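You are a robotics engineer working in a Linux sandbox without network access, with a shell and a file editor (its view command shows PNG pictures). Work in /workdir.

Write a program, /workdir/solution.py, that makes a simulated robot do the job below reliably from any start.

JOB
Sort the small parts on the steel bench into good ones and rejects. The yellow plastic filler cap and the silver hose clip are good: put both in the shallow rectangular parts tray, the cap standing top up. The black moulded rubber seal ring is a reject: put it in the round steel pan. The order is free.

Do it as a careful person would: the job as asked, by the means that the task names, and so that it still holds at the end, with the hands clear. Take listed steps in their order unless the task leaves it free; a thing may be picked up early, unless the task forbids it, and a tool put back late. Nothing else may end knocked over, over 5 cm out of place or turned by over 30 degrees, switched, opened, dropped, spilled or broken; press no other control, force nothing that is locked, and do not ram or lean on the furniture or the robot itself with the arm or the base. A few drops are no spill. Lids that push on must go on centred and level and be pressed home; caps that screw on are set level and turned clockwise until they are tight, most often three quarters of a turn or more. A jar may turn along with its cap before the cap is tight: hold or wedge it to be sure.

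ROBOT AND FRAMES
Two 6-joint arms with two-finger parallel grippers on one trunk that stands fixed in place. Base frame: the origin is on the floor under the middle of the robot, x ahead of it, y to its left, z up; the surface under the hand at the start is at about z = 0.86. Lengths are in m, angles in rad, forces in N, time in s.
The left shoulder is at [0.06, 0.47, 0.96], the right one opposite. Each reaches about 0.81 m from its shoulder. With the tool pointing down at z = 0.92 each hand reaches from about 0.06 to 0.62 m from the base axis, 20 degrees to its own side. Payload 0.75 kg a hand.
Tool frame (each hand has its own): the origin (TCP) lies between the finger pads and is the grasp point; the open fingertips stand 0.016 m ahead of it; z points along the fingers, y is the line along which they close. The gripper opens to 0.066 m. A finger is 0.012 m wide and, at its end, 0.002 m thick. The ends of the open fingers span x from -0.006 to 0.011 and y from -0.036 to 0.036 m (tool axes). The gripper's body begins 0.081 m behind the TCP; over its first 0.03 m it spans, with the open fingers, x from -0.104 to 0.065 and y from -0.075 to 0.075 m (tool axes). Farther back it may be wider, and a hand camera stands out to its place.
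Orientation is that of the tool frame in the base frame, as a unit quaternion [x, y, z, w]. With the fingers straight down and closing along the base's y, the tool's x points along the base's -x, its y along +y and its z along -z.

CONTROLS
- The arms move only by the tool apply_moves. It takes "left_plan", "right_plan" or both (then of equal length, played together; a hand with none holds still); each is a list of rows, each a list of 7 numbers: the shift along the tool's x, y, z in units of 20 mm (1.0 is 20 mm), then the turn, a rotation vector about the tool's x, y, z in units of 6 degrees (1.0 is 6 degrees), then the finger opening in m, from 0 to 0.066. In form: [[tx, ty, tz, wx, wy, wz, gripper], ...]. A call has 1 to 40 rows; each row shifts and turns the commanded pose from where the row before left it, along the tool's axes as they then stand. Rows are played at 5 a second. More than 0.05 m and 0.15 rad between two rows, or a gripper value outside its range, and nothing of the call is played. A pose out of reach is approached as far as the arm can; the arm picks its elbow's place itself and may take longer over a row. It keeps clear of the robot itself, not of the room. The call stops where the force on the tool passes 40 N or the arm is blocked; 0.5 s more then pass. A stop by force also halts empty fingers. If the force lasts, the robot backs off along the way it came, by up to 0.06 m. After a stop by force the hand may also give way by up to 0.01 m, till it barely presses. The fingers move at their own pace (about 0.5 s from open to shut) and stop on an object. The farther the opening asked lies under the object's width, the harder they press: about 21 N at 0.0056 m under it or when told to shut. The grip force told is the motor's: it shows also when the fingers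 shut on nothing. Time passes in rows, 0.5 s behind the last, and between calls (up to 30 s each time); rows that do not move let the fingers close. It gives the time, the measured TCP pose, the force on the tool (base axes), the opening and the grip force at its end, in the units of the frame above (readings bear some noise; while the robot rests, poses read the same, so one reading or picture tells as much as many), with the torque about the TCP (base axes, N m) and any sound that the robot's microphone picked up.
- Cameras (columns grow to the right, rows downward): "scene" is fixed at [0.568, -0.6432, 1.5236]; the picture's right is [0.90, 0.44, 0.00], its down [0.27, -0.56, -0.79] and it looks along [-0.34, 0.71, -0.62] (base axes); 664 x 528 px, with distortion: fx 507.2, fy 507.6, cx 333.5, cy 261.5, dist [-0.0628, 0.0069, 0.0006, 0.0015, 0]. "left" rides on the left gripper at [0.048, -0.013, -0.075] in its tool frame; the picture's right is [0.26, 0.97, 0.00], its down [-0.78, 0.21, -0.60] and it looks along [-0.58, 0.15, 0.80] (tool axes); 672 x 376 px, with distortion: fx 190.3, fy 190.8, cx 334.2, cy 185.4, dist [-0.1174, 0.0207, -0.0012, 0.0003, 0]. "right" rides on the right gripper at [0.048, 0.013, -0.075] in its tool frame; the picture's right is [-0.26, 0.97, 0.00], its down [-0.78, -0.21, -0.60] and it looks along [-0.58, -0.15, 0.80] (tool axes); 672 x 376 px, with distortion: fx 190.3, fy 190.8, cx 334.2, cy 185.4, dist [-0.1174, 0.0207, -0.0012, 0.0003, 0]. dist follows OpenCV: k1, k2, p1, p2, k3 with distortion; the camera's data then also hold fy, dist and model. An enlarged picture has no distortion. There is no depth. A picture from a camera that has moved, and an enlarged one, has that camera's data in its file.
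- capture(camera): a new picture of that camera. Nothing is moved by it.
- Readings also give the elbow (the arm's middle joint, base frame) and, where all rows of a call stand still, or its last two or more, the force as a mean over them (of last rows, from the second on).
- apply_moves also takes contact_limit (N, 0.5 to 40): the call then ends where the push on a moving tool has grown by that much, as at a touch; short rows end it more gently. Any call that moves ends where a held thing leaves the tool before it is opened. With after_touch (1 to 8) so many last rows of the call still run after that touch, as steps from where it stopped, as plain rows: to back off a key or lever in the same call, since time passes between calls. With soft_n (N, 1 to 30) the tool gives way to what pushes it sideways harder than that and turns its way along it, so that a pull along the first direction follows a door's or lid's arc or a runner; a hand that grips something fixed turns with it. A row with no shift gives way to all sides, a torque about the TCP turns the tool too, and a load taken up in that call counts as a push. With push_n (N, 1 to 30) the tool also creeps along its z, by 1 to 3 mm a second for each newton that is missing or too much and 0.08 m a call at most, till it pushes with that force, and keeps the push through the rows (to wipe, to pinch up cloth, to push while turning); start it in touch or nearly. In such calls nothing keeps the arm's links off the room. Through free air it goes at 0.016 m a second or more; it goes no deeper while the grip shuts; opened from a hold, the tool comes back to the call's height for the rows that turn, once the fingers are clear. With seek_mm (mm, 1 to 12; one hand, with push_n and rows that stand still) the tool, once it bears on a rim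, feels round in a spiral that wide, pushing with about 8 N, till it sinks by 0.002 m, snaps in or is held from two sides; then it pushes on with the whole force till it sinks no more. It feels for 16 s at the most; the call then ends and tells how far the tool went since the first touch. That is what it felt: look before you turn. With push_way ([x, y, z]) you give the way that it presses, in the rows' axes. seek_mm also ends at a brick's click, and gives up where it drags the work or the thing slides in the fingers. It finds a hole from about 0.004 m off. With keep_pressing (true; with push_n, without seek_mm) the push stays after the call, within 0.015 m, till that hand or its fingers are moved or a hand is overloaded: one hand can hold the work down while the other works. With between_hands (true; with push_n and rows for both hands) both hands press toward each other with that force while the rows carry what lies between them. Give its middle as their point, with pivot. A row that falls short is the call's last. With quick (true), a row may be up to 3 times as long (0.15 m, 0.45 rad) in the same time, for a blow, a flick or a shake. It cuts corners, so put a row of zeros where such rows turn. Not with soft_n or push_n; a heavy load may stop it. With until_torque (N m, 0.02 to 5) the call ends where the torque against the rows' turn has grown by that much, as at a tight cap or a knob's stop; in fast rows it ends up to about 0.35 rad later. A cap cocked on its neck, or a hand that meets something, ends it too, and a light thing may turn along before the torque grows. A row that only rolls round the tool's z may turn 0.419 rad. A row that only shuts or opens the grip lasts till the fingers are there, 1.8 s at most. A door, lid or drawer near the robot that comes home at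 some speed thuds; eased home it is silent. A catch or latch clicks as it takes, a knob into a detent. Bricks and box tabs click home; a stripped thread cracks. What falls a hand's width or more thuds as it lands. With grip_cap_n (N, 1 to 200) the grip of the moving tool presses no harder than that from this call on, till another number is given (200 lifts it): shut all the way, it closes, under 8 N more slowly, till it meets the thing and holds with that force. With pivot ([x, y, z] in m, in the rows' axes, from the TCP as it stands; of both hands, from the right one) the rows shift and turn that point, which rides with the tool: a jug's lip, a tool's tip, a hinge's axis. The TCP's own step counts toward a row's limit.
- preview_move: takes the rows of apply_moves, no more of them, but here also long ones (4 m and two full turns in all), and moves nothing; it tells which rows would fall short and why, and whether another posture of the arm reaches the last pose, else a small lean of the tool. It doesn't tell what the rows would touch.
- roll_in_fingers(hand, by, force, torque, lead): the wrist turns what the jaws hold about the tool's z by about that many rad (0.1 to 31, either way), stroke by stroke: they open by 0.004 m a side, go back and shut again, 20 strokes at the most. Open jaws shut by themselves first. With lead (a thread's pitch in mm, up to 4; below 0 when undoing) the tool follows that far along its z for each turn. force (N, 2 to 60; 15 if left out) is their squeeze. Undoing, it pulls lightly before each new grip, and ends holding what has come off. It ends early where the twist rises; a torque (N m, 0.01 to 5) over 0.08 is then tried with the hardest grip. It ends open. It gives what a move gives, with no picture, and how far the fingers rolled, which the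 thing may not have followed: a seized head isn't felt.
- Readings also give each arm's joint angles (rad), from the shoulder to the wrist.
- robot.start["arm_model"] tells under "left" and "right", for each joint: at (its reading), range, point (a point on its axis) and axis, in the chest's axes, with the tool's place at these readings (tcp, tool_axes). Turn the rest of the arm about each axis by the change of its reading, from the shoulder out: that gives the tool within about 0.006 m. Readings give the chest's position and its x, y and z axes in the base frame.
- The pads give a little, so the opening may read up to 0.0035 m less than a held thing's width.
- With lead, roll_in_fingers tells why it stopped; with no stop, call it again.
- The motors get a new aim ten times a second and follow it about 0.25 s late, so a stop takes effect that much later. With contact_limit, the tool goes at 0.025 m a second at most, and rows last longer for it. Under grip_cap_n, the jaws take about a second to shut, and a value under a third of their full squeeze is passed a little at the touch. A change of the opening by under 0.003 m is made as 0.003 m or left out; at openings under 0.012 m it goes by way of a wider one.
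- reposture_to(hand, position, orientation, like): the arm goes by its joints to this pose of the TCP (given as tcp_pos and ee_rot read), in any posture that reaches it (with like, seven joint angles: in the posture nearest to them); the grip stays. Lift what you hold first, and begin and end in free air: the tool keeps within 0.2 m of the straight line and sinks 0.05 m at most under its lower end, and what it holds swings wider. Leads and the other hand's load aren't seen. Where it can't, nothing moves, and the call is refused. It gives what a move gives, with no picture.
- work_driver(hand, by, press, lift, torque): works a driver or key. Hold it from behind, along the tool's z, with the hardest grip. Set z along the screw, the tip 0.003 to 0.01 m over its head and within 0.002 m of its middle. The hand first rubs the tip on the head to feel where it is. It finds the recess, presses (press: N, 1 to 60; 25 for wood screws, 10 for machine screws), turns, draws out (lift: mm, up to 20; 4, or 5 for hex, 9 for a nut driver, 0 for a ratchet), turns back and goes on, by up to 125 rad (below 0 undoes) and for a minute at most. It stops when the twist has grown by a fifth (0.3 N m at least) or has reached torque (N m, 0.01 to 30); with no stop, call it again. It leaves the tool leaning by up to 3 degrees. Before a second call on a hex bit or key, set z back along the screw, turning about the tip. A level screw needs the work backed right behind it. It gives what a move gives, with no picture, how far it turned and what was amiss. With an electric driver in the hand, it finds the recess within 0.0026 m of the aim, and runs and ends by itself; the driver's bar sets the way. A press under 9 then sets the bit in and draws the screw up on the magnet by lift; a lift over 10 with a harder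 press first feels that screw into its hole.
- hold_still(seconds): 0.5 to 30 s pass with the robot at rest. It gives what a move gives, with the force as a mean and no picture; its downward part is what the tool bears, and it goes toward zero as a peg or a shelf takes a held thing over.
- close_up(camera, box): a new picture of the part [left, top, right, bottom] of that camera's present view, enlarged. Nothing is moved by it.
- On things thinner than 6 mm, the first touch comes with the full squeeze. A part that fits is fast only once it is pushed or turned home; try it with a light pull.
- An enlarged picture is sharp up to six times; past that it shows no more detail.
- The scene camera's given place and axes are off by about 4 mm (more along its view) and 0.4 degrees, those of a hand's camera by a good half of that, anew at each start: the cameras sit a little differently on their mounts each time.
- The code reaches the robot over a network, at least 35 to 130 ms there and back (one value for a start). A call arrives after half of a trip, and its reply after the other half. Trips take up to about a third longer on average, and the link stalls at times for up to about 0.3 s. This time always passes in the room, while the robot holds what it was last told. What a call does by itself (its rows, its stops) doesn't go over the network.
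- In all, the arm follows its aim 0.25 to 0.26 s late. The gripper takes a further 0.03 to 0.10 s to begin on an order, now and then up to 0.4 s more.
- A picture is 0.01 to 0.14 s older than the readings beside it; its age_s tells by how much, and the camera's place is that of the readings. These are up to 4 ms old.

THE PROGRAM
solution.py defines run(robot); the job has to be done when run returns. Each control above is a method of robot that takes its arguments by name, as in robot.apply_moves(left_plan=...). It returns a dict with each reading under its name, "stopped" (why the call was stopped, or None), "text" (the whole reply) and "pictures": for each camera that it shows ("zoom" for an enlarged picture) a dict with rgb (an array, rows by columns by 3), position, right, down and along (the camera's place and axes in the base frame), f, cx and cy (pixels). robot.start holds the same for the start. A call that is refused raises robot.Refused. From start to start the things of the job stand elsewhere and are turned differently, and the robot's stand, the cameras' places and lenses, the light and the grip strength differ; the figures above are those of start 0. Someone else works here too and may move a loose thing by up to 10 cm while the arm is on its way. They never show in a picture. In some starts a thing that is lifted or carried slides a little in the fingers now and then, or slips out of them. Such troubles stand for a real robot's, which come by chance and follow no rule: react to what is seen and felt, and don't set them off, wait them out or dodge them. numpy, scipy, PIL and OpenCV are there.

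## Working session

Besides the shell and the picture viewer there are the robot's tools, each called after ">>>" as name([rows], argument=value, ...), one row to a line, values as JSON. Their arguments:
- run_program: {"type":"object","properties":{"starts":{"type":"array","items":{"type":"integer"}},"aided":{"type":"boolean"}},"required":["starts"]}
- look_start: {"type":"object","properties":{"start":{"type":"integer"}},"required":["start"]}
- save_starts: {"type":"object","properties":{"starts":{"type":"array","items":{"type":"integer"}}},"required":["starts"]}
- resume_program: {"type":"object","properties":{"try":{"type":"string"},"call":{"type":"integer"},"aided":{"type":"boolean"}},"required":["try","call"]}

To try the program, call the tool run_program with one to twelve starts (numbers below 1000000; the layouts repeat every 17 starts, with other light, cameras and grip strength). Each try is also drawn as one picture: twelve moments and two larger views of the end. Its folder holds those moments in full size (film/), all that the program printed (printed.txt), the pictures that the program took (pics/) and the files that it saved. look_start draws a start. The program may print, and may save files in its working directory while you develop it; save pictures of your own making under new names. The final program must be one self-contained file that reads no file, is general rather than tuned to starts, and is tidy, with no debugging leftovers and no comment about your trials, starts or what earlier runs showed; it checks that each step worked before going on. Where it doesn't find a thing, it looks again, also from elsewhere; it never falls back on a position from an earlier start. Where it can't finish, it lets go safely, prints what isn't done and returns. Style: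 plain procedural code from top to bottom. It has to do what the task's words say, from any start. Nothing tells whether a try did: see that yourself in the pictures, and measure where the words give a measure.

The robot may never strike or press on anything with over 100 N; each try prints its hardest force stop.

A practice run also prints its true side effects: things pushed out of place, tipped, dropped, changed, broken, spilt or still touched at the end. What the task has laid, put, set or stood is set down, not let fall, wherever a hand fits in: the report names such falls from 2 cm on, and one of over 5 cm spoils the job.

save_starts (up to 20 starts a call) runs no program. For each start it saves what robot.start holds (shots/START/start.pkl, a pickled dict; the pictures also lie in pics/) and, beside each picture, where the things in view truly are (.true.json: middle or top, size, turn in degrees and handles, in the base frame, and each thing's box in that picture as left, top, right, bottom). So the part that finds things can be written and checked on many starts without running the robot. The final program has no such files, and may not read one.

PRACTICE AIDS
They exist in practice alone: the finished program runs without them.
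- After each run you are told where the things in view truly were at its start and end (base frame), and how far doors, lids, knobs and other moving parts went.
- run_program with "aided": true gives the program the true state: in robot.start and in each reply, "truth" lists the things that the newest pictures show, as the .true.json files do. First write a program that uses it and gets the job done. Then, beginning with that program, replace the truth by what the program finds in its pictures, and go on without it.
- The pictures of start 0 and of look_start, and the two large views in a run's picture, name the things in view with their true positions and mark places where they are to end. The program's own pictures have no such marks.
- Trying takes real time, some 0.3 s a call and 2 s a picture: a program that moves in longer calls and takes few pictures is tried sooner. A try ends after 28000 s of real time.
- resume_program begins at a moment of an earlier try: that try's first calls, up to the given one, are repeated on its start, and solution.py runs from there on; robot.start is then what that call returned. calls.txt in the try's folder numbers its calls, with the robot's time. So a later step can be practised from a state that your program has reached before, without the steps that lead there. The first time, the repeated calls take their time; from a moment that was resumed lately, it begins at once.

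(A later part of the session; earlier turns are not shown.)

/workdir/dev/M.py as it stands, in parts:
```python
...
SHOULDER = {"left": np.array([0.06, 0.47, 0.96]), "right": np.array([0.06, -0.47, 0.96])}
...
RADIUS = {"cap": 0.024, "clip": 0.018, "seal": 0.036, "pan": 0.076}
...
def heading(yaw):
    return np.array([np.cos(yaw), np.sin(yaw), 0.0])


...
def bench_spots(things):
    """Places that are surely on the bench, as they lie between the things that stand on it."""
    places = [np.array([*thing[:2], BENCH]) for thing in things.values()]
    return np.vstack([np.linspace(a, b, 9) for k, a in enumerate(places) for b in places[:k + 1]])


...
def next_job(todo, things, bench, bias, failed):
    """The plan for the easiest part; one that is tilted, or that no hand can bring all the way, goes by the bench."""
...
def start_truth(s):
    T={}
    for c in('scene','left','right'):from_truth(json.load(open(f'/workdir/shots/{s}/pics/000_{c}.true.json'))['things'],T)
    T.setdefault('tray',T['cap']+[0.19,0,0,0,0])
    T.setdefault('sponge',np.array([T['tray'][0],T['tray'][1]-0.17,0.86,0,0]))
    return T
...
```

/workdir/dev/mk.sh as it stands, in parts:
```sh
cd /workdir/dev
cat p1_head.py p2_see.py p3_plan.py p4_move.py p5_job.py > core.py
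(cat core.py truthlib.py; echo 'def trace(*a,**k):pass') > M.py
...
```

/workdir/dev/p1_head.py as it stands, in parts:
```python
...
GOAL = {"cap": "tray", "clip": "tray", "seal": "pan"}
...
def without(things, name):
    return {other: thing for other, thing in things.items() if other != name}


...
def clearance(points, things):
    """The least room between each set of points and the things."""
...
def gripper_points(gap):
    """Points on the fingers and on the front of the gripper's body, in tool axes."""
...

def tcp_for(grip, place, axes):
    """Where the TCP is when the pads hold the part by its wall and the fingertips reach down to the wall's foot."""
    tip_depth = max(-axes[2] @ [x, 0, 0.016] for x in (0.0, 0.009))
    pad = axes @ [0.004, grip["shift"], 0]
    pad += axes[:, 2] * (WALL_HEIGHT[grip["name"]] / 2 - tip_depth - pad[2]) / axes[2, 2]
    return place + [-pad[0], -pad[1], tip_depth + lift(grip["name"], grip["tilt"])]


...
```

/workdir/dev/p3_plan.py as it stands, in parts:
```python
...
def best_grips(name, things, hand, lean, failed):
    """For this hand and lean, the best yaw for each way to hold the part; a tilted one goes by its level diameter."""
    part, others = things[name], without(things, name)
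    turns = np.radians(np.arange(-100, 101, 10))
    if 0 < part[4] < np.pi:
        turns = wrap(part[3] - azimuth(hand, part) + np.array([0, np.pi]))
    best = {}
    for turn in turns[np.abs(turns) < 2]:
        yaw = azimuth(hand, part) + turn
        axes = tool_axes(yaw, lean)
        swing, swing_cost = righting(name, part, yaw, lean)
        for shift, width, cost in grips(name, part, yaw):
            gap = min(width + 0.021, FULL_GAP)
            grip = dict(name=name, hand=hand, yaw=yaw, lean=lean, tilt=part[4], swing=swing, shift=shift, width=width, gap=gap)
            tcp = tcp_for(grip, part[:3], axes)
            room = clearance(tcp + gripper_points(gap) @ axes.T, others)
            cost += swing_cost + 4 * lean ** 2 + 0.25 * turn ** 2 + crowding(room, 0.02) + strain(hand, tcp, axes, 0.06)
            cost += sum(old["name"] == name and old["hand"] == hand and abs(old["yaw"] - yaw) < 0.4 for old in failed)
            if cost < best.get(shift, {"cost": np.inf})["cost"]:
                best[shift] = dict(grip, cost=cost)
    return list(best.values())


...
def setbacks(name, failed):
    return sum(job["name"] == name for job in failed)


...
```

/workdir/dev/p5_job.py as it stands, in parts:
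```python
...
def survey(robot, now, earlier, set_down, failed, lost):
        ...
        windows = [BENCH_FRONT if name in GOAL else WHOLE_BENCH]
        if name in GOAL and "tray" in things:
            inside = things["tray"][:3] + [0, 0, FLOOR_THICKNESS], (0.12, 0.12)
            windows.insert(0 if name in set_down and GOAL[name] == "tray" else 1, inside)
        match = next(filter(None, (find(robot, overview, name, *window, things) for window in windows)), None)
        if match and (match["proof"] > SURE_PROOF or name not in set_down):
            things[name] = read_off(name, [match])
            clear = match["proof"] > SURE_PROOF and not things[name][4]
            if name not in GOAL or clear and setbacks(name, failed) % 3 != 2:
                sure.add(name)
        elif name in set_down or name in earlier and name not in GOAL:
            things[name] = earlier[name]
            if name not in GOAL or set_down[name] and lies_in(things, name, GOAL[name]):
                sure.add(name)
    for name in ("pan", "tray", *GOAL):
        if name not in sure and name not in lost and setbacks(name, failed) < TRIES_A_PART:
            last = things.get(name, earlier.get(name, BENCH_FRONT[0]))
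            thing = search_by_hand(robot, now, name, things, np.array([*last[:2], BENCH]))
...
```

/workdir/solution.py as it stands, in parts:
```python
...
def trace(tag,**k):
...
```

```bash
cd /workdir/dev && python - <<'E'
import re
def sub(f,a,b):
    s=open(f).read();assert s.count(a)==1,(f,a,s.count(a));open(f,'w').write(s.replace(a,b))
sub('p1_head.py','''def tcp_for(grip''','''def jaw_points(gap):
    """Points that the fingertips sweep as they shut, in tool axes."""
    return np.array([(x, y, 0.016) for x in (-0.004, 0.011) for y in np.linspace(-gap / 2, gap / 2, 24)])


def tcp_for(grip''')
sub('p3_plan.py','''    part, others = things[name], without(things, name)
    turns''','''    part, others = things[name], without(things, name)
    vessels = {vessel: things[vessel] for vessel in GOAL.values() if vessel in things}
    turns''')
sub('p3_plan.py','''            room = clearance(tcp + gripper_points(gap) @ axes.T, others)
''','''            if clearance(tcp + jaw_points(gap) @ axes.T, vessels) < 0:
                continue
            room = clearance(tcp + np.vstack([gripper_points(gap), jaw_points(gap)]) @ axes.T, others)
''')
sub('p5_job.py','''            if name not in GOAL or clear and setbacks(name, failed) % 3 != 2:
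''','''            if name not in GOAL or clear and (name in set_down or setbacks(name, failed) % 3 != 2):
''')
E
cat > clean.sh <<'E'
cd /workdir/dev
cat p1_head.py p2_see.py p3_plan.py p4_move.py p5_job.py | grep -v '^ *trace(' > ../solution.py
python -m py_compile ../solution.py && rm -rf ../__pycache__; grep -c 'trace' ../solution.py; wc -l ../solution.py
E
sh mk.sh; cat t_plan2.py t_plan3.py
```

```text
from M import *
import time
for s in range(17):
    T=start_truth(s);bias={h:np.zeros(3) for h in SHOULDER};o=f'{s:2d}';t0=time.time();B=bench_spots(T)
    for r in range(4):
        todo=[n for n in GOAL if not lies_in(T,n,GOAL[n])]
        if not todo:break
        j=next_job(todo,T,B,bias,[]);spot,st=best_place(j,T);s0=stance_for(j,T[j['name']],j['yaw']);ax=tool_axes(*st[3:])
        room=clearance(st[:3]+gripper_points(j['width']+0.012)@ax.T,without(T,j['name']))
        o+=f" | {j['name']} {j['hand'][0]} {np.degrees(j['lean']):2.0f} c{j['total']:4.1f} room{room*1000:3.0f} h{carry_height(j,s0,st,T)*1000:.0f}"
        T[j['name']]=np.array([*spot,T[j['name']][3]+st[3]-j['yaw'],0])
    print(o,'%.1fs'%(time.time()-t0))
from M import *
import time
rng=np.random.default_rng(0)
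for s in range(17):
    T0=start_truth(s);bias={h:np.zeros(3) for h in SHOULDER};o=f'{s:2d}';t0=time.time();B=bench_spots(T0)
    for name,tilt,where in(('cap',180,0),('cap',155,1),('cap',90,0),('cap',90,1),('seal',50,2)):
        T=dict(T0);yaw=rng.uniform(-3.14,3.14)
        p=[T['cap'][:3]+rng.uniform(-.03,.03,3)*[1,1,0],T['tray'][:3]+[-0.03,rng.uniform(-.07,.07),.003],T['pan'][:3]-0.04*heading(yaw)+[0,0,.003]][where]
        T[name]=np.array([*p,yaw,np.radians(tilt)])
        j=next_job([name],T,B,bias,[])
        if not j:o+=' | NONE';continue
        spot,st=best_place(j,T)
        o+=f" | {tilt}{'btp'[where]} {j['hand'][0]}{np.degrees(j['lean']):3.0f}{np.degrees(j['swing']):+3.0f} c{j['total']:3.0f} {spot[0]:.2f},{spot[1]:.2f}"
    print(o,'%.0fs'%(time.time()-t0))
```

```bash
cd /workdir/dev && cat > t_plan4.py <<'E'
from M import *
import time
rng=np.random.default_rng(1)
for s in range(0,17,2):
    T0=start_truth(s);bias={h:np.zeros(3) for h in SHOULDER};o=f'{s:2d}';t0=time.time();B=bench_spots(T0)
    for name in GOAL:
      for where in ('out','in','corner','pan'):
        T=dict(T0);yaw=rng.uniform(-3.14,3.14);t=T['tray'];r=RADIUS[name]+0.001
        a,b=heading(t[3]),heading(t[3]+np.pi/2)
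        if b[0]>0:b=-b
        if where=='out':p=t[:3]+b*(0.08+r)+a*rng.uniform(-.1,.1)
        if where=='in':p=t[:3]+b*(0.078-r)+a*rng.uniform(-.07,.07)+[0,0,.003]
        if where=='corner':p=t[:3]+b*(0.078-r)+a*rng.choice([-1,1])*(0.128-r)+[0,0,.003]
        if where=='pan':p=T['pan'][:3]+heading(rng.uniform(2,4.5))*(0.076+r)
        T[name]=np.array([*p,yaw,0])
        j=next_job([name],T,B,bias,[])
        if not j:o+=f' | {name[:2]}-{where} NONE';continue
        o+=f" | {name[:2]}-{where} {j['goal'][0]}{j['hand'][0]}{np.degrees(j['lean']):.0f} c{j['total']:.0f}"
    print(o,'%.0fs'%(time.time()-t0))
E
python t_plan4.py & python t_plan2.py; wait
```

```text
 0 | ca-out tr15 c1 | ca-in tr0 c3 | ca-corner NONE | ca-pan tl35 c5 | cl-out tr25 c3 | cl-in tr35 c24 | cl-corner NONE | cl-pan tl45 c27 | se-out pl10 c2 | se-in pl25 c37 | se-corner pl20 c30 | se-pan pl5 c1 4s
 2 | ca-out tl25 c2 | ca-in tl5 c7 | ca-corner NONE | ca-pan tl15 c1 | cl-out tl15 c2 | cl-in tl45 c34 | cl-corner NONE | cl-pan tl15 c1 | se-out pl0 c1 | se-in pl15 c4 | se-corner pl20 c9 | se-pan pl0 c1 4s
 4 | ca-out tr35 c5 | ca-in tr45 c31 | ca-corner NONE | ca-pan tl40 c45 | cl-out tr45 c9 | cl-in tr35 c33 | cl-corner NONE | cl-pan tl45 c17 | se-out pl15 c2 | se-in br30 c6 | se-corner br30 c17 | se-pan pl0 c1 3s
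 6 | ca-out tr15 c3 | ca-in tr0 c2 | ca-corner NONE | ca-pan tr45 c5 | cl-out tr15 c2 | cl-in tr10 c28 | cl-corner NONE | cl-pan tr30 c3 | se-out br5 c0 | se-in br5 c0 | se-corner br0 c1 | se-pan pl5 c1 9s
 8 | ca-out tr35 c4 | ca-in tr35 c24 | ca-corner NONE | ca-pan tr45 c7 | cl-out tr25 c5 | cl-in tr35 c36 | cl-corner NONE | cl-pan tr45 c5 | se-out br20 c1 | se-in br20 c5 | se-corner br45 c18 | se-pan pl5 c1 5s
10 | ca-out tl30 c2 | ca-in tl30 c23 | ca-corner NONE | ca-pan tl25 c1 | cl-out tl30 c4 | cl-in tl20 c27 | cl-corner NONE | cl-pan tl20 c3 | se-out pl5 c1 | se-in pl15 c4 | se-corner pl10 c3 | se-pan pl0 c1 3s
12 | ca-out tr15 c1 | ca-in tr5 c3 | ca-corner NONE | ca-pan tl35 c4 | cl-out tr45 c35 | cl-in tr15 c26 | cl-corner NONE | cl-pan tl45 c30 | se-out pl20 c7 | se-in br10 c1 | se-corner br0 c1 | se-pan pl0 c1 6s
14 | ca-out tl20 c1 | ca-in tl20 c26 | ca-corner NONE | ca-pan tl15 c1 | cl-out tl40 c15 | cl-in tl0 c21 | cl-corner NONE | cl-pan tl15 c2 | se-out pl5 c1 | se-in pl10 c1 | se-corner pl20 c9 | se-pan pl0 c1 4s
16 | ca-out tr15 c1 | ca-in tr0 c3 | ca-corner NONE | ca-pan tl35 c4 | cl-out tr40 c38 | cl-in tr45 c34 | cl-corner NONE | cl-pan tl35 c5 | se-out pl15 c4 | se-in pl25 c37 | se-corner pl20 c26 | se-pan pl0 c1 3s
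 0 | clip r 10 c 0.3 room 25 h60 | seal l  5 c 0.9 room 18 h90 | cap r 20 c 1.0 room 21 h55 3.8s
 1 | seal l  0 c 0.9 room 16 h90 | cap l 30 c 2.3 room 17 h55 | clip r 35 c 3.7 room 17 h60 2.0s
 2 | cap l 10 c 0.6 room 22 h55 | seal l  0 c 0.9 room 18 h90 | clip l 30 c 1.7 room 20 h60 2.6s
 3 | cap r  0 c 0.0 room 27 h55 | clip r  5 c 0.4 room 23 h55 | seal l 15 c 1.8 room 13 h90 5.2s
 4 | seal l  0 c 0.9 room 17 h90 | cap r 35 c 5.1 room  9 h55 | clip r 45 c 5.8 room 10 h60 1.9s
 5 | seal l  0 c 0.9 room 18 h90 | cap l 20 c 1.5 room 19 h55 | clip l 35 c 2.8 room 16 h55 2.8s
 6 | cap r  0 c 0.0 room 27 h55 | clip r  5 c 0.5 room 23 h60 | seal l 15 c 2.6 room 13 h90 4.1s
 7 | seal l  5 c 0.9 room 18 h90 | cap r 35 c 5.1 room  9 h55 | clip r 45 c 5.8 room 10 h60 1.9s
 8 | seal l  5 c 1.1 room 18 h90 | clip r 25 c 2.3 room 17 h55 | cap r 35 c 3.7 room 18 h55 2.3s
 9 | clip r 10 c 0.3 room 25 h60 | seal l  0 c 0.9 room 18 h90 | cap r 20 c 1.0 room 21 h55 3.9s
10 | seal l  0 c 0.9 room 19 h90 | cap l 20 c 1.5 room 19 h55 | clip l 35 c 2.9 room 16 h60 2.5s
11 | clip r 10 c 0.3 room 25 h55 | seal l  0 c 0.9 room 17 h90 | cap r 20 c 1.0 room 21 h55 3.9s
12 | cap r 10 c 0.4 room 24 h55 | seal l  5 c 0.9 room 17 h90 | clip r 25 c 1.5 room 23 h55 3.9s
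13 | clip l 10 c 0.5 room 24 h55 | seal l  0 c 0.9 room 16 h90 | cap l 20 c 1.2 room 21 h55 3.4s
14 | cap l 10 c 0.6 room 22 h55 | seal l  0 c 0.9 room 18 h90 | clip l 35 c 3.1 room 18 h60 3.5s
15 | cap r  5 c 0.1 room 26 h55 | clip r 10 c 1.2 room 21 h55 | seal l 15 c 2.6 room 13 h90 4.2s
16 | clip r 10 c 0.3 room 25 h55 | seal l  5 c 0.9 room 17 h90 | cap r 25 c 1.3 room 20 h55 3.8s
```

>>> run_program(starts=[400,401,402,403,404,405,406,407,408,409,410,411], aided=true)

```text
start 400: the program ran to its end; ended at 170 s after 170 calls; force stops 0; side effects: none; picture: runs/013_start400/film.png
truly, at the start (base frame, m): oil filler cap middle [0.33, -0.08, 0.873], turned -90.0 degrees; parts tray top [0.52, -0.08, 0.863], turned -90.0 degrees; 36 mm hose clip middle [0.4, -0.271, 0.866], turned -158.0 degrees; 72 mm oil seal middle [0.35, 0.049, 0.865], turned 36.0 degrees; drip pan middle [0.4, 0.277, 0.893], turned -7.0 degrees; sponge middle [0.52, -0.25, 0.876]; parts tray middle [0.52, -0.08, 0.875], turned -90.0 degrees; combination spanner middle [0.53, 0.259, 0.864], turned -96.0 degrees; fitting bench bushes drawer middle [0.342, 0.01, 0.721], slid to 0.0 (shut 0.0, open 0.288)
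truly, at the end (base frame, m): oil filler cap middle [0.499, -0.13, 0.876], turned -153.0 degrees; parts tray top [0.516, -0.08, 0.863], turned -90.0 degrees; 36 mm hose clip middle [0.525, -0.07, 0.869], turned -111.0 degrees; 72 mm oil seal middle [0.398, 0.259, 0.869], turned 78.0 degrees; drip pan middle [0.4, 0.281, 0.893], turned -7.0 degrees; 62 mm ball bearing middle [0.59, 0.4, 0.869], turned -90.0 degrees
truly, parts that move: fitting bench bushes drawer slides from 0 (shut) to 288 (open) mm: 0 at the start, 0 to 0 on the way, 0 at the end; fitting bench sockets drawer slides from 0 (shut) to 288 (open) mm: 0 at the start, 0 to 0 on the way, 0 at the end; fitting bench springs drawer slides from 0 (shut) to 288 (open) mm: 0 at the start, 0 to 0 on the way, 0 at the end; valve spring retainer slides from 0 (shut) to 18 (open) mm: -0 at the start, -0 to -0 on the way, -0 at the end
Done: the cap and the clip are in the tray, the seal is in the pan.

start 401: the program ran to its end; ended at 136 s after 149 calls; force stops 0; side effects: none; picture: runs/013_start401/film.png
truly, at the start (base frame, m): oil filler cap middle [0.38, 0.07, 0.873], turned -90.0 degrees; parts tray top [0.57, 0.07, 0.863], turned -90.0 degrees; 36 mm hose clip middle [0.416, -0.062, 0.866], turned 83.0 degrees; 72 mm oil seal middle [0.428, 0.161, 0.865], turned 168.0 degrees; drip pan middle [0.429, 0.465, 0.893], turned -33.0 degrees; parts tray middle [0.57, 0.07, 0.875], turned -90.0 degrees
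truly, at the end (base frame, m): oil filler cap middle [0.557, 0.125, 0.876], turned -31.0 degrees; parts tray top [0.572, 0.071, 0.863], turned -90.0 degrees; 36 mm hose clip middle [0.586, 0.069, 0.869], turned 121.0 degrees; 72 mm oil seal middle [0.441, 0.443, 0.869], turned -159.0 degrees; drip pan middle [0.428, 0.462, 0.893], turned -34.0 degrees; combination spanner middle [0.58, 0.409, 0.864], turned -96.0 degrees
truly, parts that move: fitting bench bushes drawer slides from 0 (shut) to 288 (open) mm: 0 at the start, 0 to 0 on the way, 0 at the end; fitting bench springs drawer slides from 0 (shut) to 288 (open) mm: 0 at the start, 0 to 0 on the way, 0 at the end; valve spring retainer slides from 0 (shut) to 18 (open) mm: -0 at the start, -0 to -0 on the way, -0 at the end
Done: the cap and the clip are in the tray, the seal is in the pan.

start 402: the program ran to its end; ended at 159 s after 156 calls; force stops 0; side effects: none; picture: runs/013_start402/film.png
truly, at the start (base frame, m): oil filler cap middle [0.33, -0.08, 0.873], turned -90.0 degrees; parts tray top [0.52, -0.08, 0.863], turned -90.0 degrees; 36 mm hose clip middle [0.299, -0.197, 0.866], turned -131.0 degrees; 72 mm oil seal middle [0.344, 0.039, 0.865], turned -39.0 degrees; drip pan middle [0.371, 0.334, 0.893], turned 107.0 degrees; parts tray middle [0.52, -0.08, 0.875], turned -90.0 degrees; combination spanner middle [0.53, 0.259, 0.864], turned -96.0 degrees; sponge middle [0.52, -0.25, 0.876]; fitting bench bushes drawer middle [0.342, 0.01, 0.721], slid to 0.0 (shut 0.0, open 0.288); wrench socket middle [0.65, 0.18, 0.879], turned -90.0 degrees
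truly, at the end (base frame, m): oil filler cap middle [0.537, -0.077, 0.876], turned -105.0 degrees; parts tray top [0.515, -0.078, 0.863], turned -90.0 degrees; 36 mm hose clip middle [0.497, -0.132, 0.869], turned -163.0 degrees; 72 mm oil seal middle [0.374, 0.307, 0.869], turned -19.0 degrees; drip pan middle [0.372, 0.329, 0.893], turned 106.0 degrees; 62 mm ball bearing middle [0.59, 0.4, 0.869], turned -90.0 degrees
truly, parts that move: fitting bench bushes drawer slides from 0 (shut) to 288 (open) mm: 0 at the start, 0 to 0 on the way, 0 at the end; fitting bench sockets drawer slides from 0 (shut) to 288 (open) mm: 0 at the start, 0 to 0 on the way, 0 at the end; fitting bench springs drawer slides from 0 (shut) to 288 (open) mm: 0 at the start, 0 to 0 on the way, 0 at the end; valve spring retainer slides from 0 (shut) to 18 (open) mm: -0 at the start, -0 to -0 on the way, -0 at the end
Done: the cap and the clip are in the tray, the seal is in the pan.

start 403: the program ran to its end; ended at 163 s after 164 calls; force stops 0; side effects: none; picture: runs/013_start403/film.png
truly, at the start (base frame, m): oil filler cap middle [0.33, -0.08, 0.873], turned -90.0 degrees; parts tray top [0.52, -0.08, 0.863], turned -90.0 degrees; 36 mm hose clip middle [0.26, -0.138, 0.866], turned -65.0 degrees; 72 mm oil seal middle [0.31, 0.009, 0.865], turned -124.0 degrees; drip pan middle [0.311, 0.156, 0.893], turned -87.0 degrees; sponge middle [0.52, -0.25, 0.876]; parts tray middle [0.52, -0.08, 0.875], turned -90.0 degrees; combination spanner middle [0.53, 0.259, 0.864], turned -96.0 degrees; fitting bench bushes drawer middle [0.342, 0.01, 0.721], slid to 0.0 (shut 0.0, open 0.288)
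truly, at the end (base frame, m): oil filler cap middle [0.5, -0.123, 0.876], turned -149.0 degrees; parts tray top [0.522, -0.076, 0.863], turned -90.0 degrees; 36 mm hose clip middle [0.54, -0.068, 0.869], turned -121.0 degrees; 72 mm oil seal middle [0.405, 0.153, 0.869], turned -112.0 degrees; drip pan middle [0.404, 0.161, 0.893], turned -85.0 degrees; 62 mm ball bearing middle [0.59, 0.4, 0.869], turned -90.0 degrees
truly, parts that move: fitting bench bushes drawer slides from 0 (shut) to 288 (open) mm: 0 at the start, 0 to 0 on the way, 0 at the end; fitting bench sockets drawer slides from 0 (shut) to 288 (open) mm: 0 at the start, 0 to 0 on the way, 0 at the end; fitting bench springs drawer slides from 0 (shut) to 288 (open) mm: 0 at the start, 0 to 0 on the way, 0 at the end; valve spring retainer slides from 0 (shut) to 18 (open) mm: -0 at the start, -0 to -0 on the way, -0 at the end
Done: the cap and the clip are in the tray, the seal is in the pan.

start 404: the program ran to its end; ended at 153 s after 160 calls; force stops 0; side effects: none; picture: runs/013_start404/film.png
truly, at the start (base frame, m): oil filler cap middle [0.33, 0.07, 0.873], turned -90.0 degrees; parts tray top [0.52, 0.07, 0.863], turned -90.0 degrees; 36 mm hose clip middle [0.391, 0.092, 0.866], turned -176.0 degrees; 72 mm oil seal middle [0.29, 0.178, 0.865], turned 139.0 degrees; drip pan middle [0.354, 0.353, 0.893], turned 95.0 degrees; combination spanner middle [0.53, 0.409, 0.864], turned -96.0 degrees; parts tray middle [0.52, 0.07, 0.875], turned -90.0 degrees; fitting bench bushes drawer middle [0.342, 0.16, 0.721], slid to 0.0 (shut 0.0, open 0.288); wrench socket middle [0.65, 0.33, 0.879], turned -90.0 degrees
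truly, at the end (base frame, m): oil filler cap middle [0.505, 0.121, 0.876], turned -82.0 degrees; parts tray top [0.521, 0.07, 0.863], turned -90.0 degrees; 36 mm hose clip middle [0.533, 0.062, 0.869], turned 117.0 degrees; 72 mm oil seal middle [0.355, 0.34, 0.869], turned 165.0 degrees; drip pan middle [0.351, 0.354, 0.893], turned 95.0 degrees; combination spanner middle [0.53, 0.409, 0.864], turned -96.0 degrees; 62 mm ball bearing middle [0.59, 0.55, 0.869], turned -90.0 degrees
truly, parts that move: fitting bench bushes drawer slides from 0 (shut) to 288 (open) mm: 0 at the start, 0 to 0 on the way, 0 at the end; fitting bench springs drawer slides from 0 (shut) to 288 (open) mm: 0 at the start, 0 to 0 on the way, 0 at the end; valve spring retainer slides from 0 (shut) to 18 (open) mm: -0 at the start, -0 to -0 on the way, -0 at the end
Done: the cap and the clip are in the tray, the seal is in the pan.

start 405: the program ran to its end; ended at 150 s after 167 calls; force stops 0; side effects: none; picture: runs/013_start405/film.png
truly, at the start (base frame, m): oil filler cap middle [0.33, 0.07, 0.873], turned -90.0 degrees; parts tray top [0.52, 0.07, 0.863], turned -90.0 degrees; 36 mm hose clip middle [0.388, -0.087, 0.866], turned -111.0 degrees; 72 mm oil seal middle [0.355, 0.193, 0.865], turned 81.0 degrees; drip pan middle [0.359, 0.459, 0.893], turned 155.0 degrees; combination spanner middle [0.53, 0.409, 0.864], turned -96.0 degrees; parts tray middle [0.52, 0.07, 0.875], turned -90.0 degrees; wrench socket middle [0.65, 0.33, 0.879], turned -90.0 degrees
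truly, at the end (base frame, m): oil filler cap middle [0.513, 0.127, 0.876], turned -32.0 degrees; parts tray top [0.517, 0.072, 0.863], turned -90.0 degrees; 36 mm hose clip middle [0.523, 0.042, 0.869], turned -175.0 degrees; 72 mm oil seal middle [0.356, 0.448, 0.869], turned 122.0 degrees; drip pan middle [0.357, 0.466, 0.893], turned 155.0 degrees; combination spanner middle [0.53, 0.409, 0.864], turned -96.0 degrees; 62 mm ball bearing middle [0.59, 0.55, 0.869], turned -90.0 degrees
truly, parts that move: fitting bench springs drawer slides from 0 (shut) to 288 (open) mm: 0 at the start, 0 to 0 on the way, 0 at the end; valve spring retainer slides from 0 (shut) to 18 (open) mm: -0 at the start, -0 to -0 on the way, -0 at the end
Done: the cap and the clip are in the tray, the seal is in the pan.

start 406: the program ran to its end; ended at 212 s after 212 calls; force stops 0; side effects: none; picture: runs/013_start406/film.png
truly, at the start (base frame, m): oil filler cap middle [0.33, -0.18, 0.873], turned -90.0 degrees; parts tray top [0.52, -0.18, 0.863], turned -90.0 degrees; 36 mm hose clip middle [0.395, -0.154, 0.866], turned 111.0 degrees; 72 mm oil seal middle [0.311, -0.092, 0.865], turned -48.0 degrees; drip pan middle [0.342, 0.232, 0.893], turned -165.0 degrees; combination spanner middle [0.53, 0.159, 0.864], turned -96.0 degrees; parts tray middle [0.52, -0.18, 0.875], turned -90.0 degrees; sponge middle [0.52, -0.35, 0.876]; fitting bench bushes drawer middle [0.342, -0.09, 0.721], slid to 0.0 (shut 0.0, open 0.288); wrench socket middle [0.65, 0.08, 0.879], turned -90.0 degrees
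truly, at the end (base frame, m): oil filler cap middle [0.517, -0.156, 0.876], turned -130.0 degrees; parts tray top [0.521, -0.183, 0.863], turned -90.0 degrees; 36 mm hose clip middle [0.528, -0.23, 0.869], turned 150.0 degrees; 72 mm oil seal middle [0.364, 0.233, 0.869], turned 150.0 degrees; drip pan middle [0.343, 0.232, 0.893], turned -165.0 degrees; sponge middle [0.52, -0.35, 0.876]
truly, parts that move: fitting bench bushes drawer slides from 0 (shut) to 288 (open) mm: 0 at the start, 0 to 0 on the way, 0 at the end; fitting bench sockets drawer slides from 0 (shut) to 288 (open) mm: 0 at the start, 0 to 0 on the way, 0 at the end; fitting bench springs drawer slides from 0 (shut) to 288 (open) mm: 0 at the start, 0 to 0 on the way, 0 at the end; valve spring retainer slides from 0 (shut) to 18 (open) mm: -0 at the start, -0 to -0 on the way, -0 at the end
Done: the cap and the clip are in the tray, the seal is in the pan.

start 407: the program ran to its end; ended at 152 s after 166 calls; force stops 0; side effects: none; picture: runs/013_start407/film.png
truly, at the start (base frame, m): oil filler cap middle [0.33, -0.08, 0.873], turned -90.0 degrees; parts tray top [0.52, -0.08, 0.863], turned -90.0 degrees; 36 mm hose clip middle [0.352, -0.238, 0.866], turned 27.0 degrees; 72 mm oil seal middle [0.346, 0.016, 0.865], turned -27.0 degrees; drip pan middle [0.339, 0.286, 0.893], turned -35.0 degrees; sponge middle [0.52, -0.25, 0.876]; parts tray middle [0.52, -0.08, 0.875], turned -90.0 degrees; combination spanner middle [0.53, 0.259, 0.864], turned -96.0 degrees; fitting bench bushes drawer middle [0.342, 0.01, 0.721], slid to 0.0 (shut 0.0, open 0.288)
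truly, at the end (base frame, m): oil filler cap middle [0.502, -0.132, 0.876], turned -152.0 degrees; parts tray top [0.517, -0.08, 0.863], turned -90.0 degrees; 36 mm hose clip middle [0.535, -0.061, 0.869], turned 66.0 degrees; 72 mm oil seal middle [0.349, 0.271, 0.869], turned 3.0 degrees; drip pan middle [0.339, 0.29, 0.893], turned -35.0 degrees; 62 mm ball bearing middle [0.59, 0.4, 0.869], turned -90.0 degrees
truly, parts that move: fitting bench bushes drawer slides from 0 (shut) to 288 (open) mm: 0 at the start, 0 to 0 on the way, 0 at the end; fitting bench sockets drawer slides from 0 (shut) to 288 (open) mm: 0 at the start, 0 to 0 on the way, 0 at the end; fitting bench springs drawer slides from 0 (shut) to 288 (open) mm: 0 at the start, 0 to 0 on the way, 0 at the end; valve spring retainer slides from 0 (shut) to 18 (open) mm: -0 at the start, -0 to -0 on the way, -0 at the end
Done: the cap and the clip are in the tray, the seal is in the pan.

start 408: the program ran to its end; ended at 155 s after 167 calls; force stops 0; side effects: none; picture: runs/013_start408/film.png
truly, at the start (base frame, m): oil filler cap middle [0.33, -0.08, 0.873], turned -90.0 degrees; parts tray top [0.52, -0.08, 0.863], turned -90.0 degrees; 36 mm hose clip middle [0.357, -0.238, 0.866], turned -155.0 degrees; 72 mm oil seal middle [0.356, 0.036, 0.865], turned -140.0 degrees; drip pan middle [0.323, 0.208, 0.893], turned -180.0 degrees; sponge middle [0.52, -0.25, 0.876]; parts tray middle [0.52, -0.08, 0.875], turned -90.0 degrees; combination spanner middle [0.53, 0.259, 0.864], turned -96.0 degrees; fitting bench bushes drawer middle [0.342, 0.01, 0.721], slid to 0.0 (shut 0.0, open 0.288)
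truly, at the end (base frame, m): oil filler cap middle [0.529, -0.068, 0.876], turned -94.0 degrees; parts tray top [0.52, -0.08, 0.863], turned -90.0 degrees; 36 mm hose clip middle [0.505, -0.128, 0.869], turned -171.0 degrees; 72 mm oil seal middle [0.345, 0.212, 0.869], turned -149.0 degrees; drip pan middle [0.325, 0.209, 0.893], turned -180.0 degrees; 62 mm ball bearing middle [0.59, 0.4, 0.869], turned -90.0 degrees
truly, parts that move: fitting bench bushes drawer slides from 0 (shut) to 288 (open) mm: 0 at the start, 0 to 0 on the way, 0 at the end; fitting bench sockets drawer slides from 0 (shut) to 288 (open) mm: 0 at the start, 0 to 0 on the way, 0 at the end; valve spring retainer slides from 0 (shut) to 18 (open) mm: -0 at the start, -0 to -0 on the way, -0 at the end
Done: the cap and the clip are in the tray, the seal is in the pan.

start 409: the program ran to its end; ended at 160 s after 155 calls; force stops 0; side effects: none; picture: runs/013_start409/film.png
truly, at the start (base frame, m): oil filler cap middle [0.38, 0.02, 0.873], turned -90.0 degrees; parts tray top [0.57, 0.02, 0.863], turned -90.0 degrees; 36 mm hose clip middle [0.412, -0.137, 0.866], turned -10.0 degrees; 72 mm oil seal middle [0.387, 0.108, 0.865], turned 177.0 degrees; drip pan middle [0.393, 0.297, 0.893], turned -74.0 degrees; parts tray middle [0.57, 0.02, 0.875], turned -90.0 degrees; sponge middle [0.57, -0.15, 0.876]; fitting bench bushes drawer middle [0.392, 0.11, 0.721], slid to 0.0 (shut 0.0, open 0.288)
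truly, at the end (base frame, m): oil filler cap middle [0.56, 0.083, 0.876], turned -30.0 degrees; parts tray top [0.57, 0.021, 0.863], turned -90.0 degrees; 36 mm hose clip middle [0.588, -0.028, 0.869], turned 18.0 degrees; 72 mm oil seal middle [0.389, 0.274, 0.869], turned -163.0 degrees; drip pan middle [0.392, 0.294, 0.893], turned -74.0 degrees
truly, parts that move: fitting bench bushes drawer slides from 0 (shut) to 288 (open) mm: 0 at the start, 0 to 0 on the way, 0 at the end; fitting bench springs drawer slides from 0 (shut) to 288 (open) mm: 0 at the start, 0 to 0 on the way, 0 at the end; valve spring retainer slides from 0 (shut) to 18 (open) mm: -0 at the start, -0 to -0 on the way, -0 at the end
Done: the cap and the clip are in the tray, the seal is in the pan.

start 410: the program ran to its end; ended at 139 s after 154 calls; force stops 0; side effects: none; picture: runs/013_start410/film.png
truly, at the start (base frame, m): oil filler cap middle [0.38, 0.12, 0.873], turned -90.0 degrees; parts tray top [0.57, 0.12, 0.863], turned -90.0 degrees; 36 mm hose clip middle [0.392, -0.059, 0.866], turned 108.0 degrees; 72 mm oil seal middle [0.332, 0.206, 0.865], turned -142.0 degrees; drip pan middle [0.409, 0.472, 0.893], turned -69.0 degrees; parts tray middle [0.57, 0.12, 0.875], turned -90.0 degrees; combination spanner middle [0.58, 0.459, 0.864], turned -96.0 degrees
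truly, at the end (base frame, m): oil filler cap middle [0.561, 0.18, 0.876], turned -49.0 degrees; parts tray top [0.569, 0.127, 0.863], turned -90.0 degrees; 36 mm hose clip middle [0.558, 0.101, 0.869], turned 178.0 degrees; 72 mm oil seal middle [0.41, 0.466, 0.869], turned -95.0 degrees; drip pan middle [0.407, 0.476, 0.893], turned -69.0 degrees; combination spanner middle [0.58, 0.459, 0.864], turned -96.0 degrees
truly, parts that move: fitting bench bushes drawer slides from 0 (shut) to 288 (open) mm: 0 at the start, 0 to 0 on the way, 0 at the end; fitting bench springs drawer slides from 0 (shut) to 288 (open) mm: 0 at the start, 0 to 0 on the way, 0 at the end; valve spring retainer slides from 0 (shut) to 18 (open) mm: -0 at the start, -0 to -0 on the way, -0 at the end
Done: the cap and the clip are in the tray, the seal is in the pan.

start 411: the program ran to its end; ended at 155 s after 161 calls; force stops 0; side effects: none; picture: runs/013_start411/film.png
truly, at the start (base frame, m): oil filler cap middle [0.33, -0.18, 0.873], turned -90.0 degrees; parts tray top [0.52, -0.18, 0.863], turned -90.0 degrees; 36 mm hose clip middle [0.262, -0.186, 0.866], turned 66.0 degrees; 72 mm oil seal middle [0.296, -0.076, 0.865], turned -162.0 degrees; drip pan middle [0.342, 0.138, 0.893], turned -162.0 degrees; combination spanner middle [0.53, 0.159, 0.864], turned -96.0 degrees; parts tray middle [0.52, -0.18, 0.875], turned -90.0 degrees; sponge middle [0.52, -0.35, 0.876]; fitting bench bushes drawer middle [0.342, -0.09, 0.721], slid to 0.0 (shut 0.0, open 0.288); wrench socket middle [0.65, 0.08, 0.879], turned -90.0 degrees
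truly, at the end (base frame, m): oil filler cap middle [0.523, -0.223, 0.876], turned -85.0 degrees; parts tray top [0.521, -0.184, 0.863], turned -90.0 degrees; 36 mm hose clip middle [0.506, -0.132, 0.869], turned 2.0 degrees; 72 mm oil seal middle [0.353, 0.13, 0.869], turned -161.0 degrees; drip pan middle [0.341, 0.143, 0.893], turned -161.0 degrees; sponge middle [0.52, -0.35, 0.876]
truly, parts that move: fitting bench bushes drawer slides from 0 (shut) to 288 (open) mm: 0 at the start, 0 to 0 on the way, 0 at the end; fitting bench sockets drawer slides from 0 (shut) to 288 (open) mm: 0 at the start, 0 to 0 on the way, 0 at the end; fitting bench springs drawer slides from 0 (shut) to 288 (open) mm: 0 at the start, 0 to 0 on the way, 0 at the end; valve spring retainer slides from 0 (shut) to 18 (open) mm: -0 at the start, -0 to -0 on the way, -0 at the end
Done: the cap and the clip are in the tray, the seal is in the pan.
```

```bash
cd /workdir; python dev/rep.py 013 | sed -E 's/(ex0\.[0-9]+ ){6,}/ex.. /g; s/RIB [^]]*\][^]]*\]//g'; sh dev/clean.sh
```

```text
013_start400 
    @6.0 cap->tray r5 c0.3 .94 .96 T5.7 G45.9 s.74 s.75 S3.9,45.5 .97 
    @55.1 seal->pan l0 c0.9 .88 .71 T-1.0 G8.1 s.73 s.73 .52 S3.5,8.1 .94 
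    @114.3 clip->tray r25 c1.0 .89 .88 T3.6 G32.2 s.73 s.72 S9.1,32.2 .94
013_start401 
    @3.8 seal->pan l0 c0.9 .61 .77 T4.2 G12.6 s.67 s.68 .65 S8.8,11.7 .86 
    @48.4 cap->tray l20 c1.6 .95(-9,-14,16) .96 T1.8 G45.3 s.73 s.72 S2.5,45.3 .72 
    @89.7 clip->tray l40 c3.4 .88 .83 T0.4 G32.3 s.73 s.73 S0.7,32.2 .77
013_start402 
    @6.3 clip->tray r10 c0.3 .90 .89 T6.8 G32.8 s.72 s.71 S5.3,32.5 .90 
    @54.3 cap->tray r20 c0.8 .90 .93 T6.4 G45.8 s.65 s.65 S5.9,45.7 .58 
    @103.2 seal->pan l0 c0.9 .87 .74 T3.7 G10.4 s.62 s.61 .61 S9.7,10.3 .91
013_start403 
    @5.9 cap->tray r5 c0.4 .96(1,16,0) .96 T0.8 G45.6 s.72 s.72 S1.3,45.6 .97 
    @52.5 seal->pan l5 c0.9 .87(16,28,2) N 
    @69.1 seal->pan l0 c0.9 .81 .74 T0.8 G8.8 s.60 s.60 .45 S5.5,8.5 .92 
    @113.8 clip->tray r25 c1.6 .91 .92 T2.6 G32.3 s.73 s.73 S4.7,32.3 .92
013_start404 
    @3.6 cap->tray l5 c0.5 .96(16,-1,1) .95 T0.5 G45.5 s.76 s.75 S0.8,45.2 .97 
    @53.4 seal->pan l0 c0.9 .80 .67 T1.3 G9.7 s.72 s.74 .57 S8.8,8.8 .92 
    @100.0 clip->tray l25 c1.5 .92 .93 T1.4 G32.6 s.69 s.69 S-2.8,32.6 .70
013_start405 
    @3.5 cap->tray l10 c0.4 .96 .96 T-6.7 G45.4 s.76 s.75 S-4.7,45.4 .97 
    @52.3 seal->pan l0 c0.9 .76 .67 T-6.1 G10.1 s.69 s.69 .44 S-1.8,10.0 .99 
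    @100.1 clip->tray l30 c3.0 .91 .89 T-3.6 G41.7 s.75 s.73 S-3.8,41.7 .69
013_start406 
    @5.7 cap->tray r5 c0.1 .96 .96 T-0.2 G45.8 s.71 s.70 S-0.3,45.8 .96 
    @52.0 clip->tray r10 c1.2 .96 .94 T0.9 G41.9 s.74 s.75 S-1.4,41.9 .92 
    @97.3 seal->pan l15 c2.6 .67 .77 T-0.4 G8.3 [LOST t123.0 +6s z0.973] FFalse ex0.79 
  @165.9 FOUND seal [303,117]y0t0 true [([0.301,0.112,0.865],180)] 
    @165.9 seal->pan l5 c0.9 .73 .65 T-0.0 G11.8 s.73 s.72 .46 S4.8,11.8 .78
013_start407 
    @5.9 cap->tray r5 c0.3 .96 .96 T2.7 G45.8 s.73 s.72 S3.2,45.8 .96 
    @52.1 seal->pan l5 c0.9 .72 .66 T4.5 G11.2 s.75 s.77 .45 S5.1,11.0 .89 
    @105.0 clip->tray r25 c1.0 .92 .91 T3.5 G32.3 s.72 s.73 S3.7,32.3 .94
013_start408 
    @6.0 clip->tray r10 c0.3 .88 .89 T0.0 G32.5 s.71 s.56(-1,-74,0) S0.0,32.5 .91 
    @52.3 seal->pan l5 c0.9 .85(6,17,2) .68 T-3.8 G9.1 s.66 s.69 .45 S-0.0,8.6 .86 
    @103.1 cap->tray r20 c1.1 .96 .95 T-0.2 G45.7 s.74 s.74 S-0.4,45.3 .80
013_start409 
    @6.7 seal->pan l0 c0.9 .89(-1,18,-3) .69 T3.4 G8.4 s.71 s.70 .48 S8.4,8.3 .94 
    @56.6 cap->tray l25 c2.2 .95 .95 T3.4 G45.6 s.73 s.71 S3.9,45.6 .73 
    @105.3 clip->tray r35 c3.2 .91 .75 T4.2 G34.0 s.66 s.67 S4.8,32.3 .89
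013_start410 
    @3.5 cap->tray l15 c0.6 .95 .96 T1.2 G47.4 s.76 s.50 S3.1,47.2 .96 
    @46.9 seal->pan l0 c0.9 .74 .66 T4.1 G11.6 s.54 s.54 .48 S4.3,11.2 .95 
    @89.6 clip->tray l25 c1.4 .86 .84 T2.7 G33.0 s.75 s.74 S10.2,32.8 .92
013_start411 
    @5.8 cap->tray r0 c0.0 .98 .97 T1.0 G45.6 s.71 s.70 S1.3,45.6 .98 
    @53.5 clip->tray r10 c0.4 .92 .93 T2.2 G32.2 s.81 s.82 S2.1,32.2 .95 
    @101.5 seal->pan l10 c1.7 .73 .74 T2.6 G9.9 s.64 s.66 .45 S6.3,8.7 .93
0
963 ../solution.py
```

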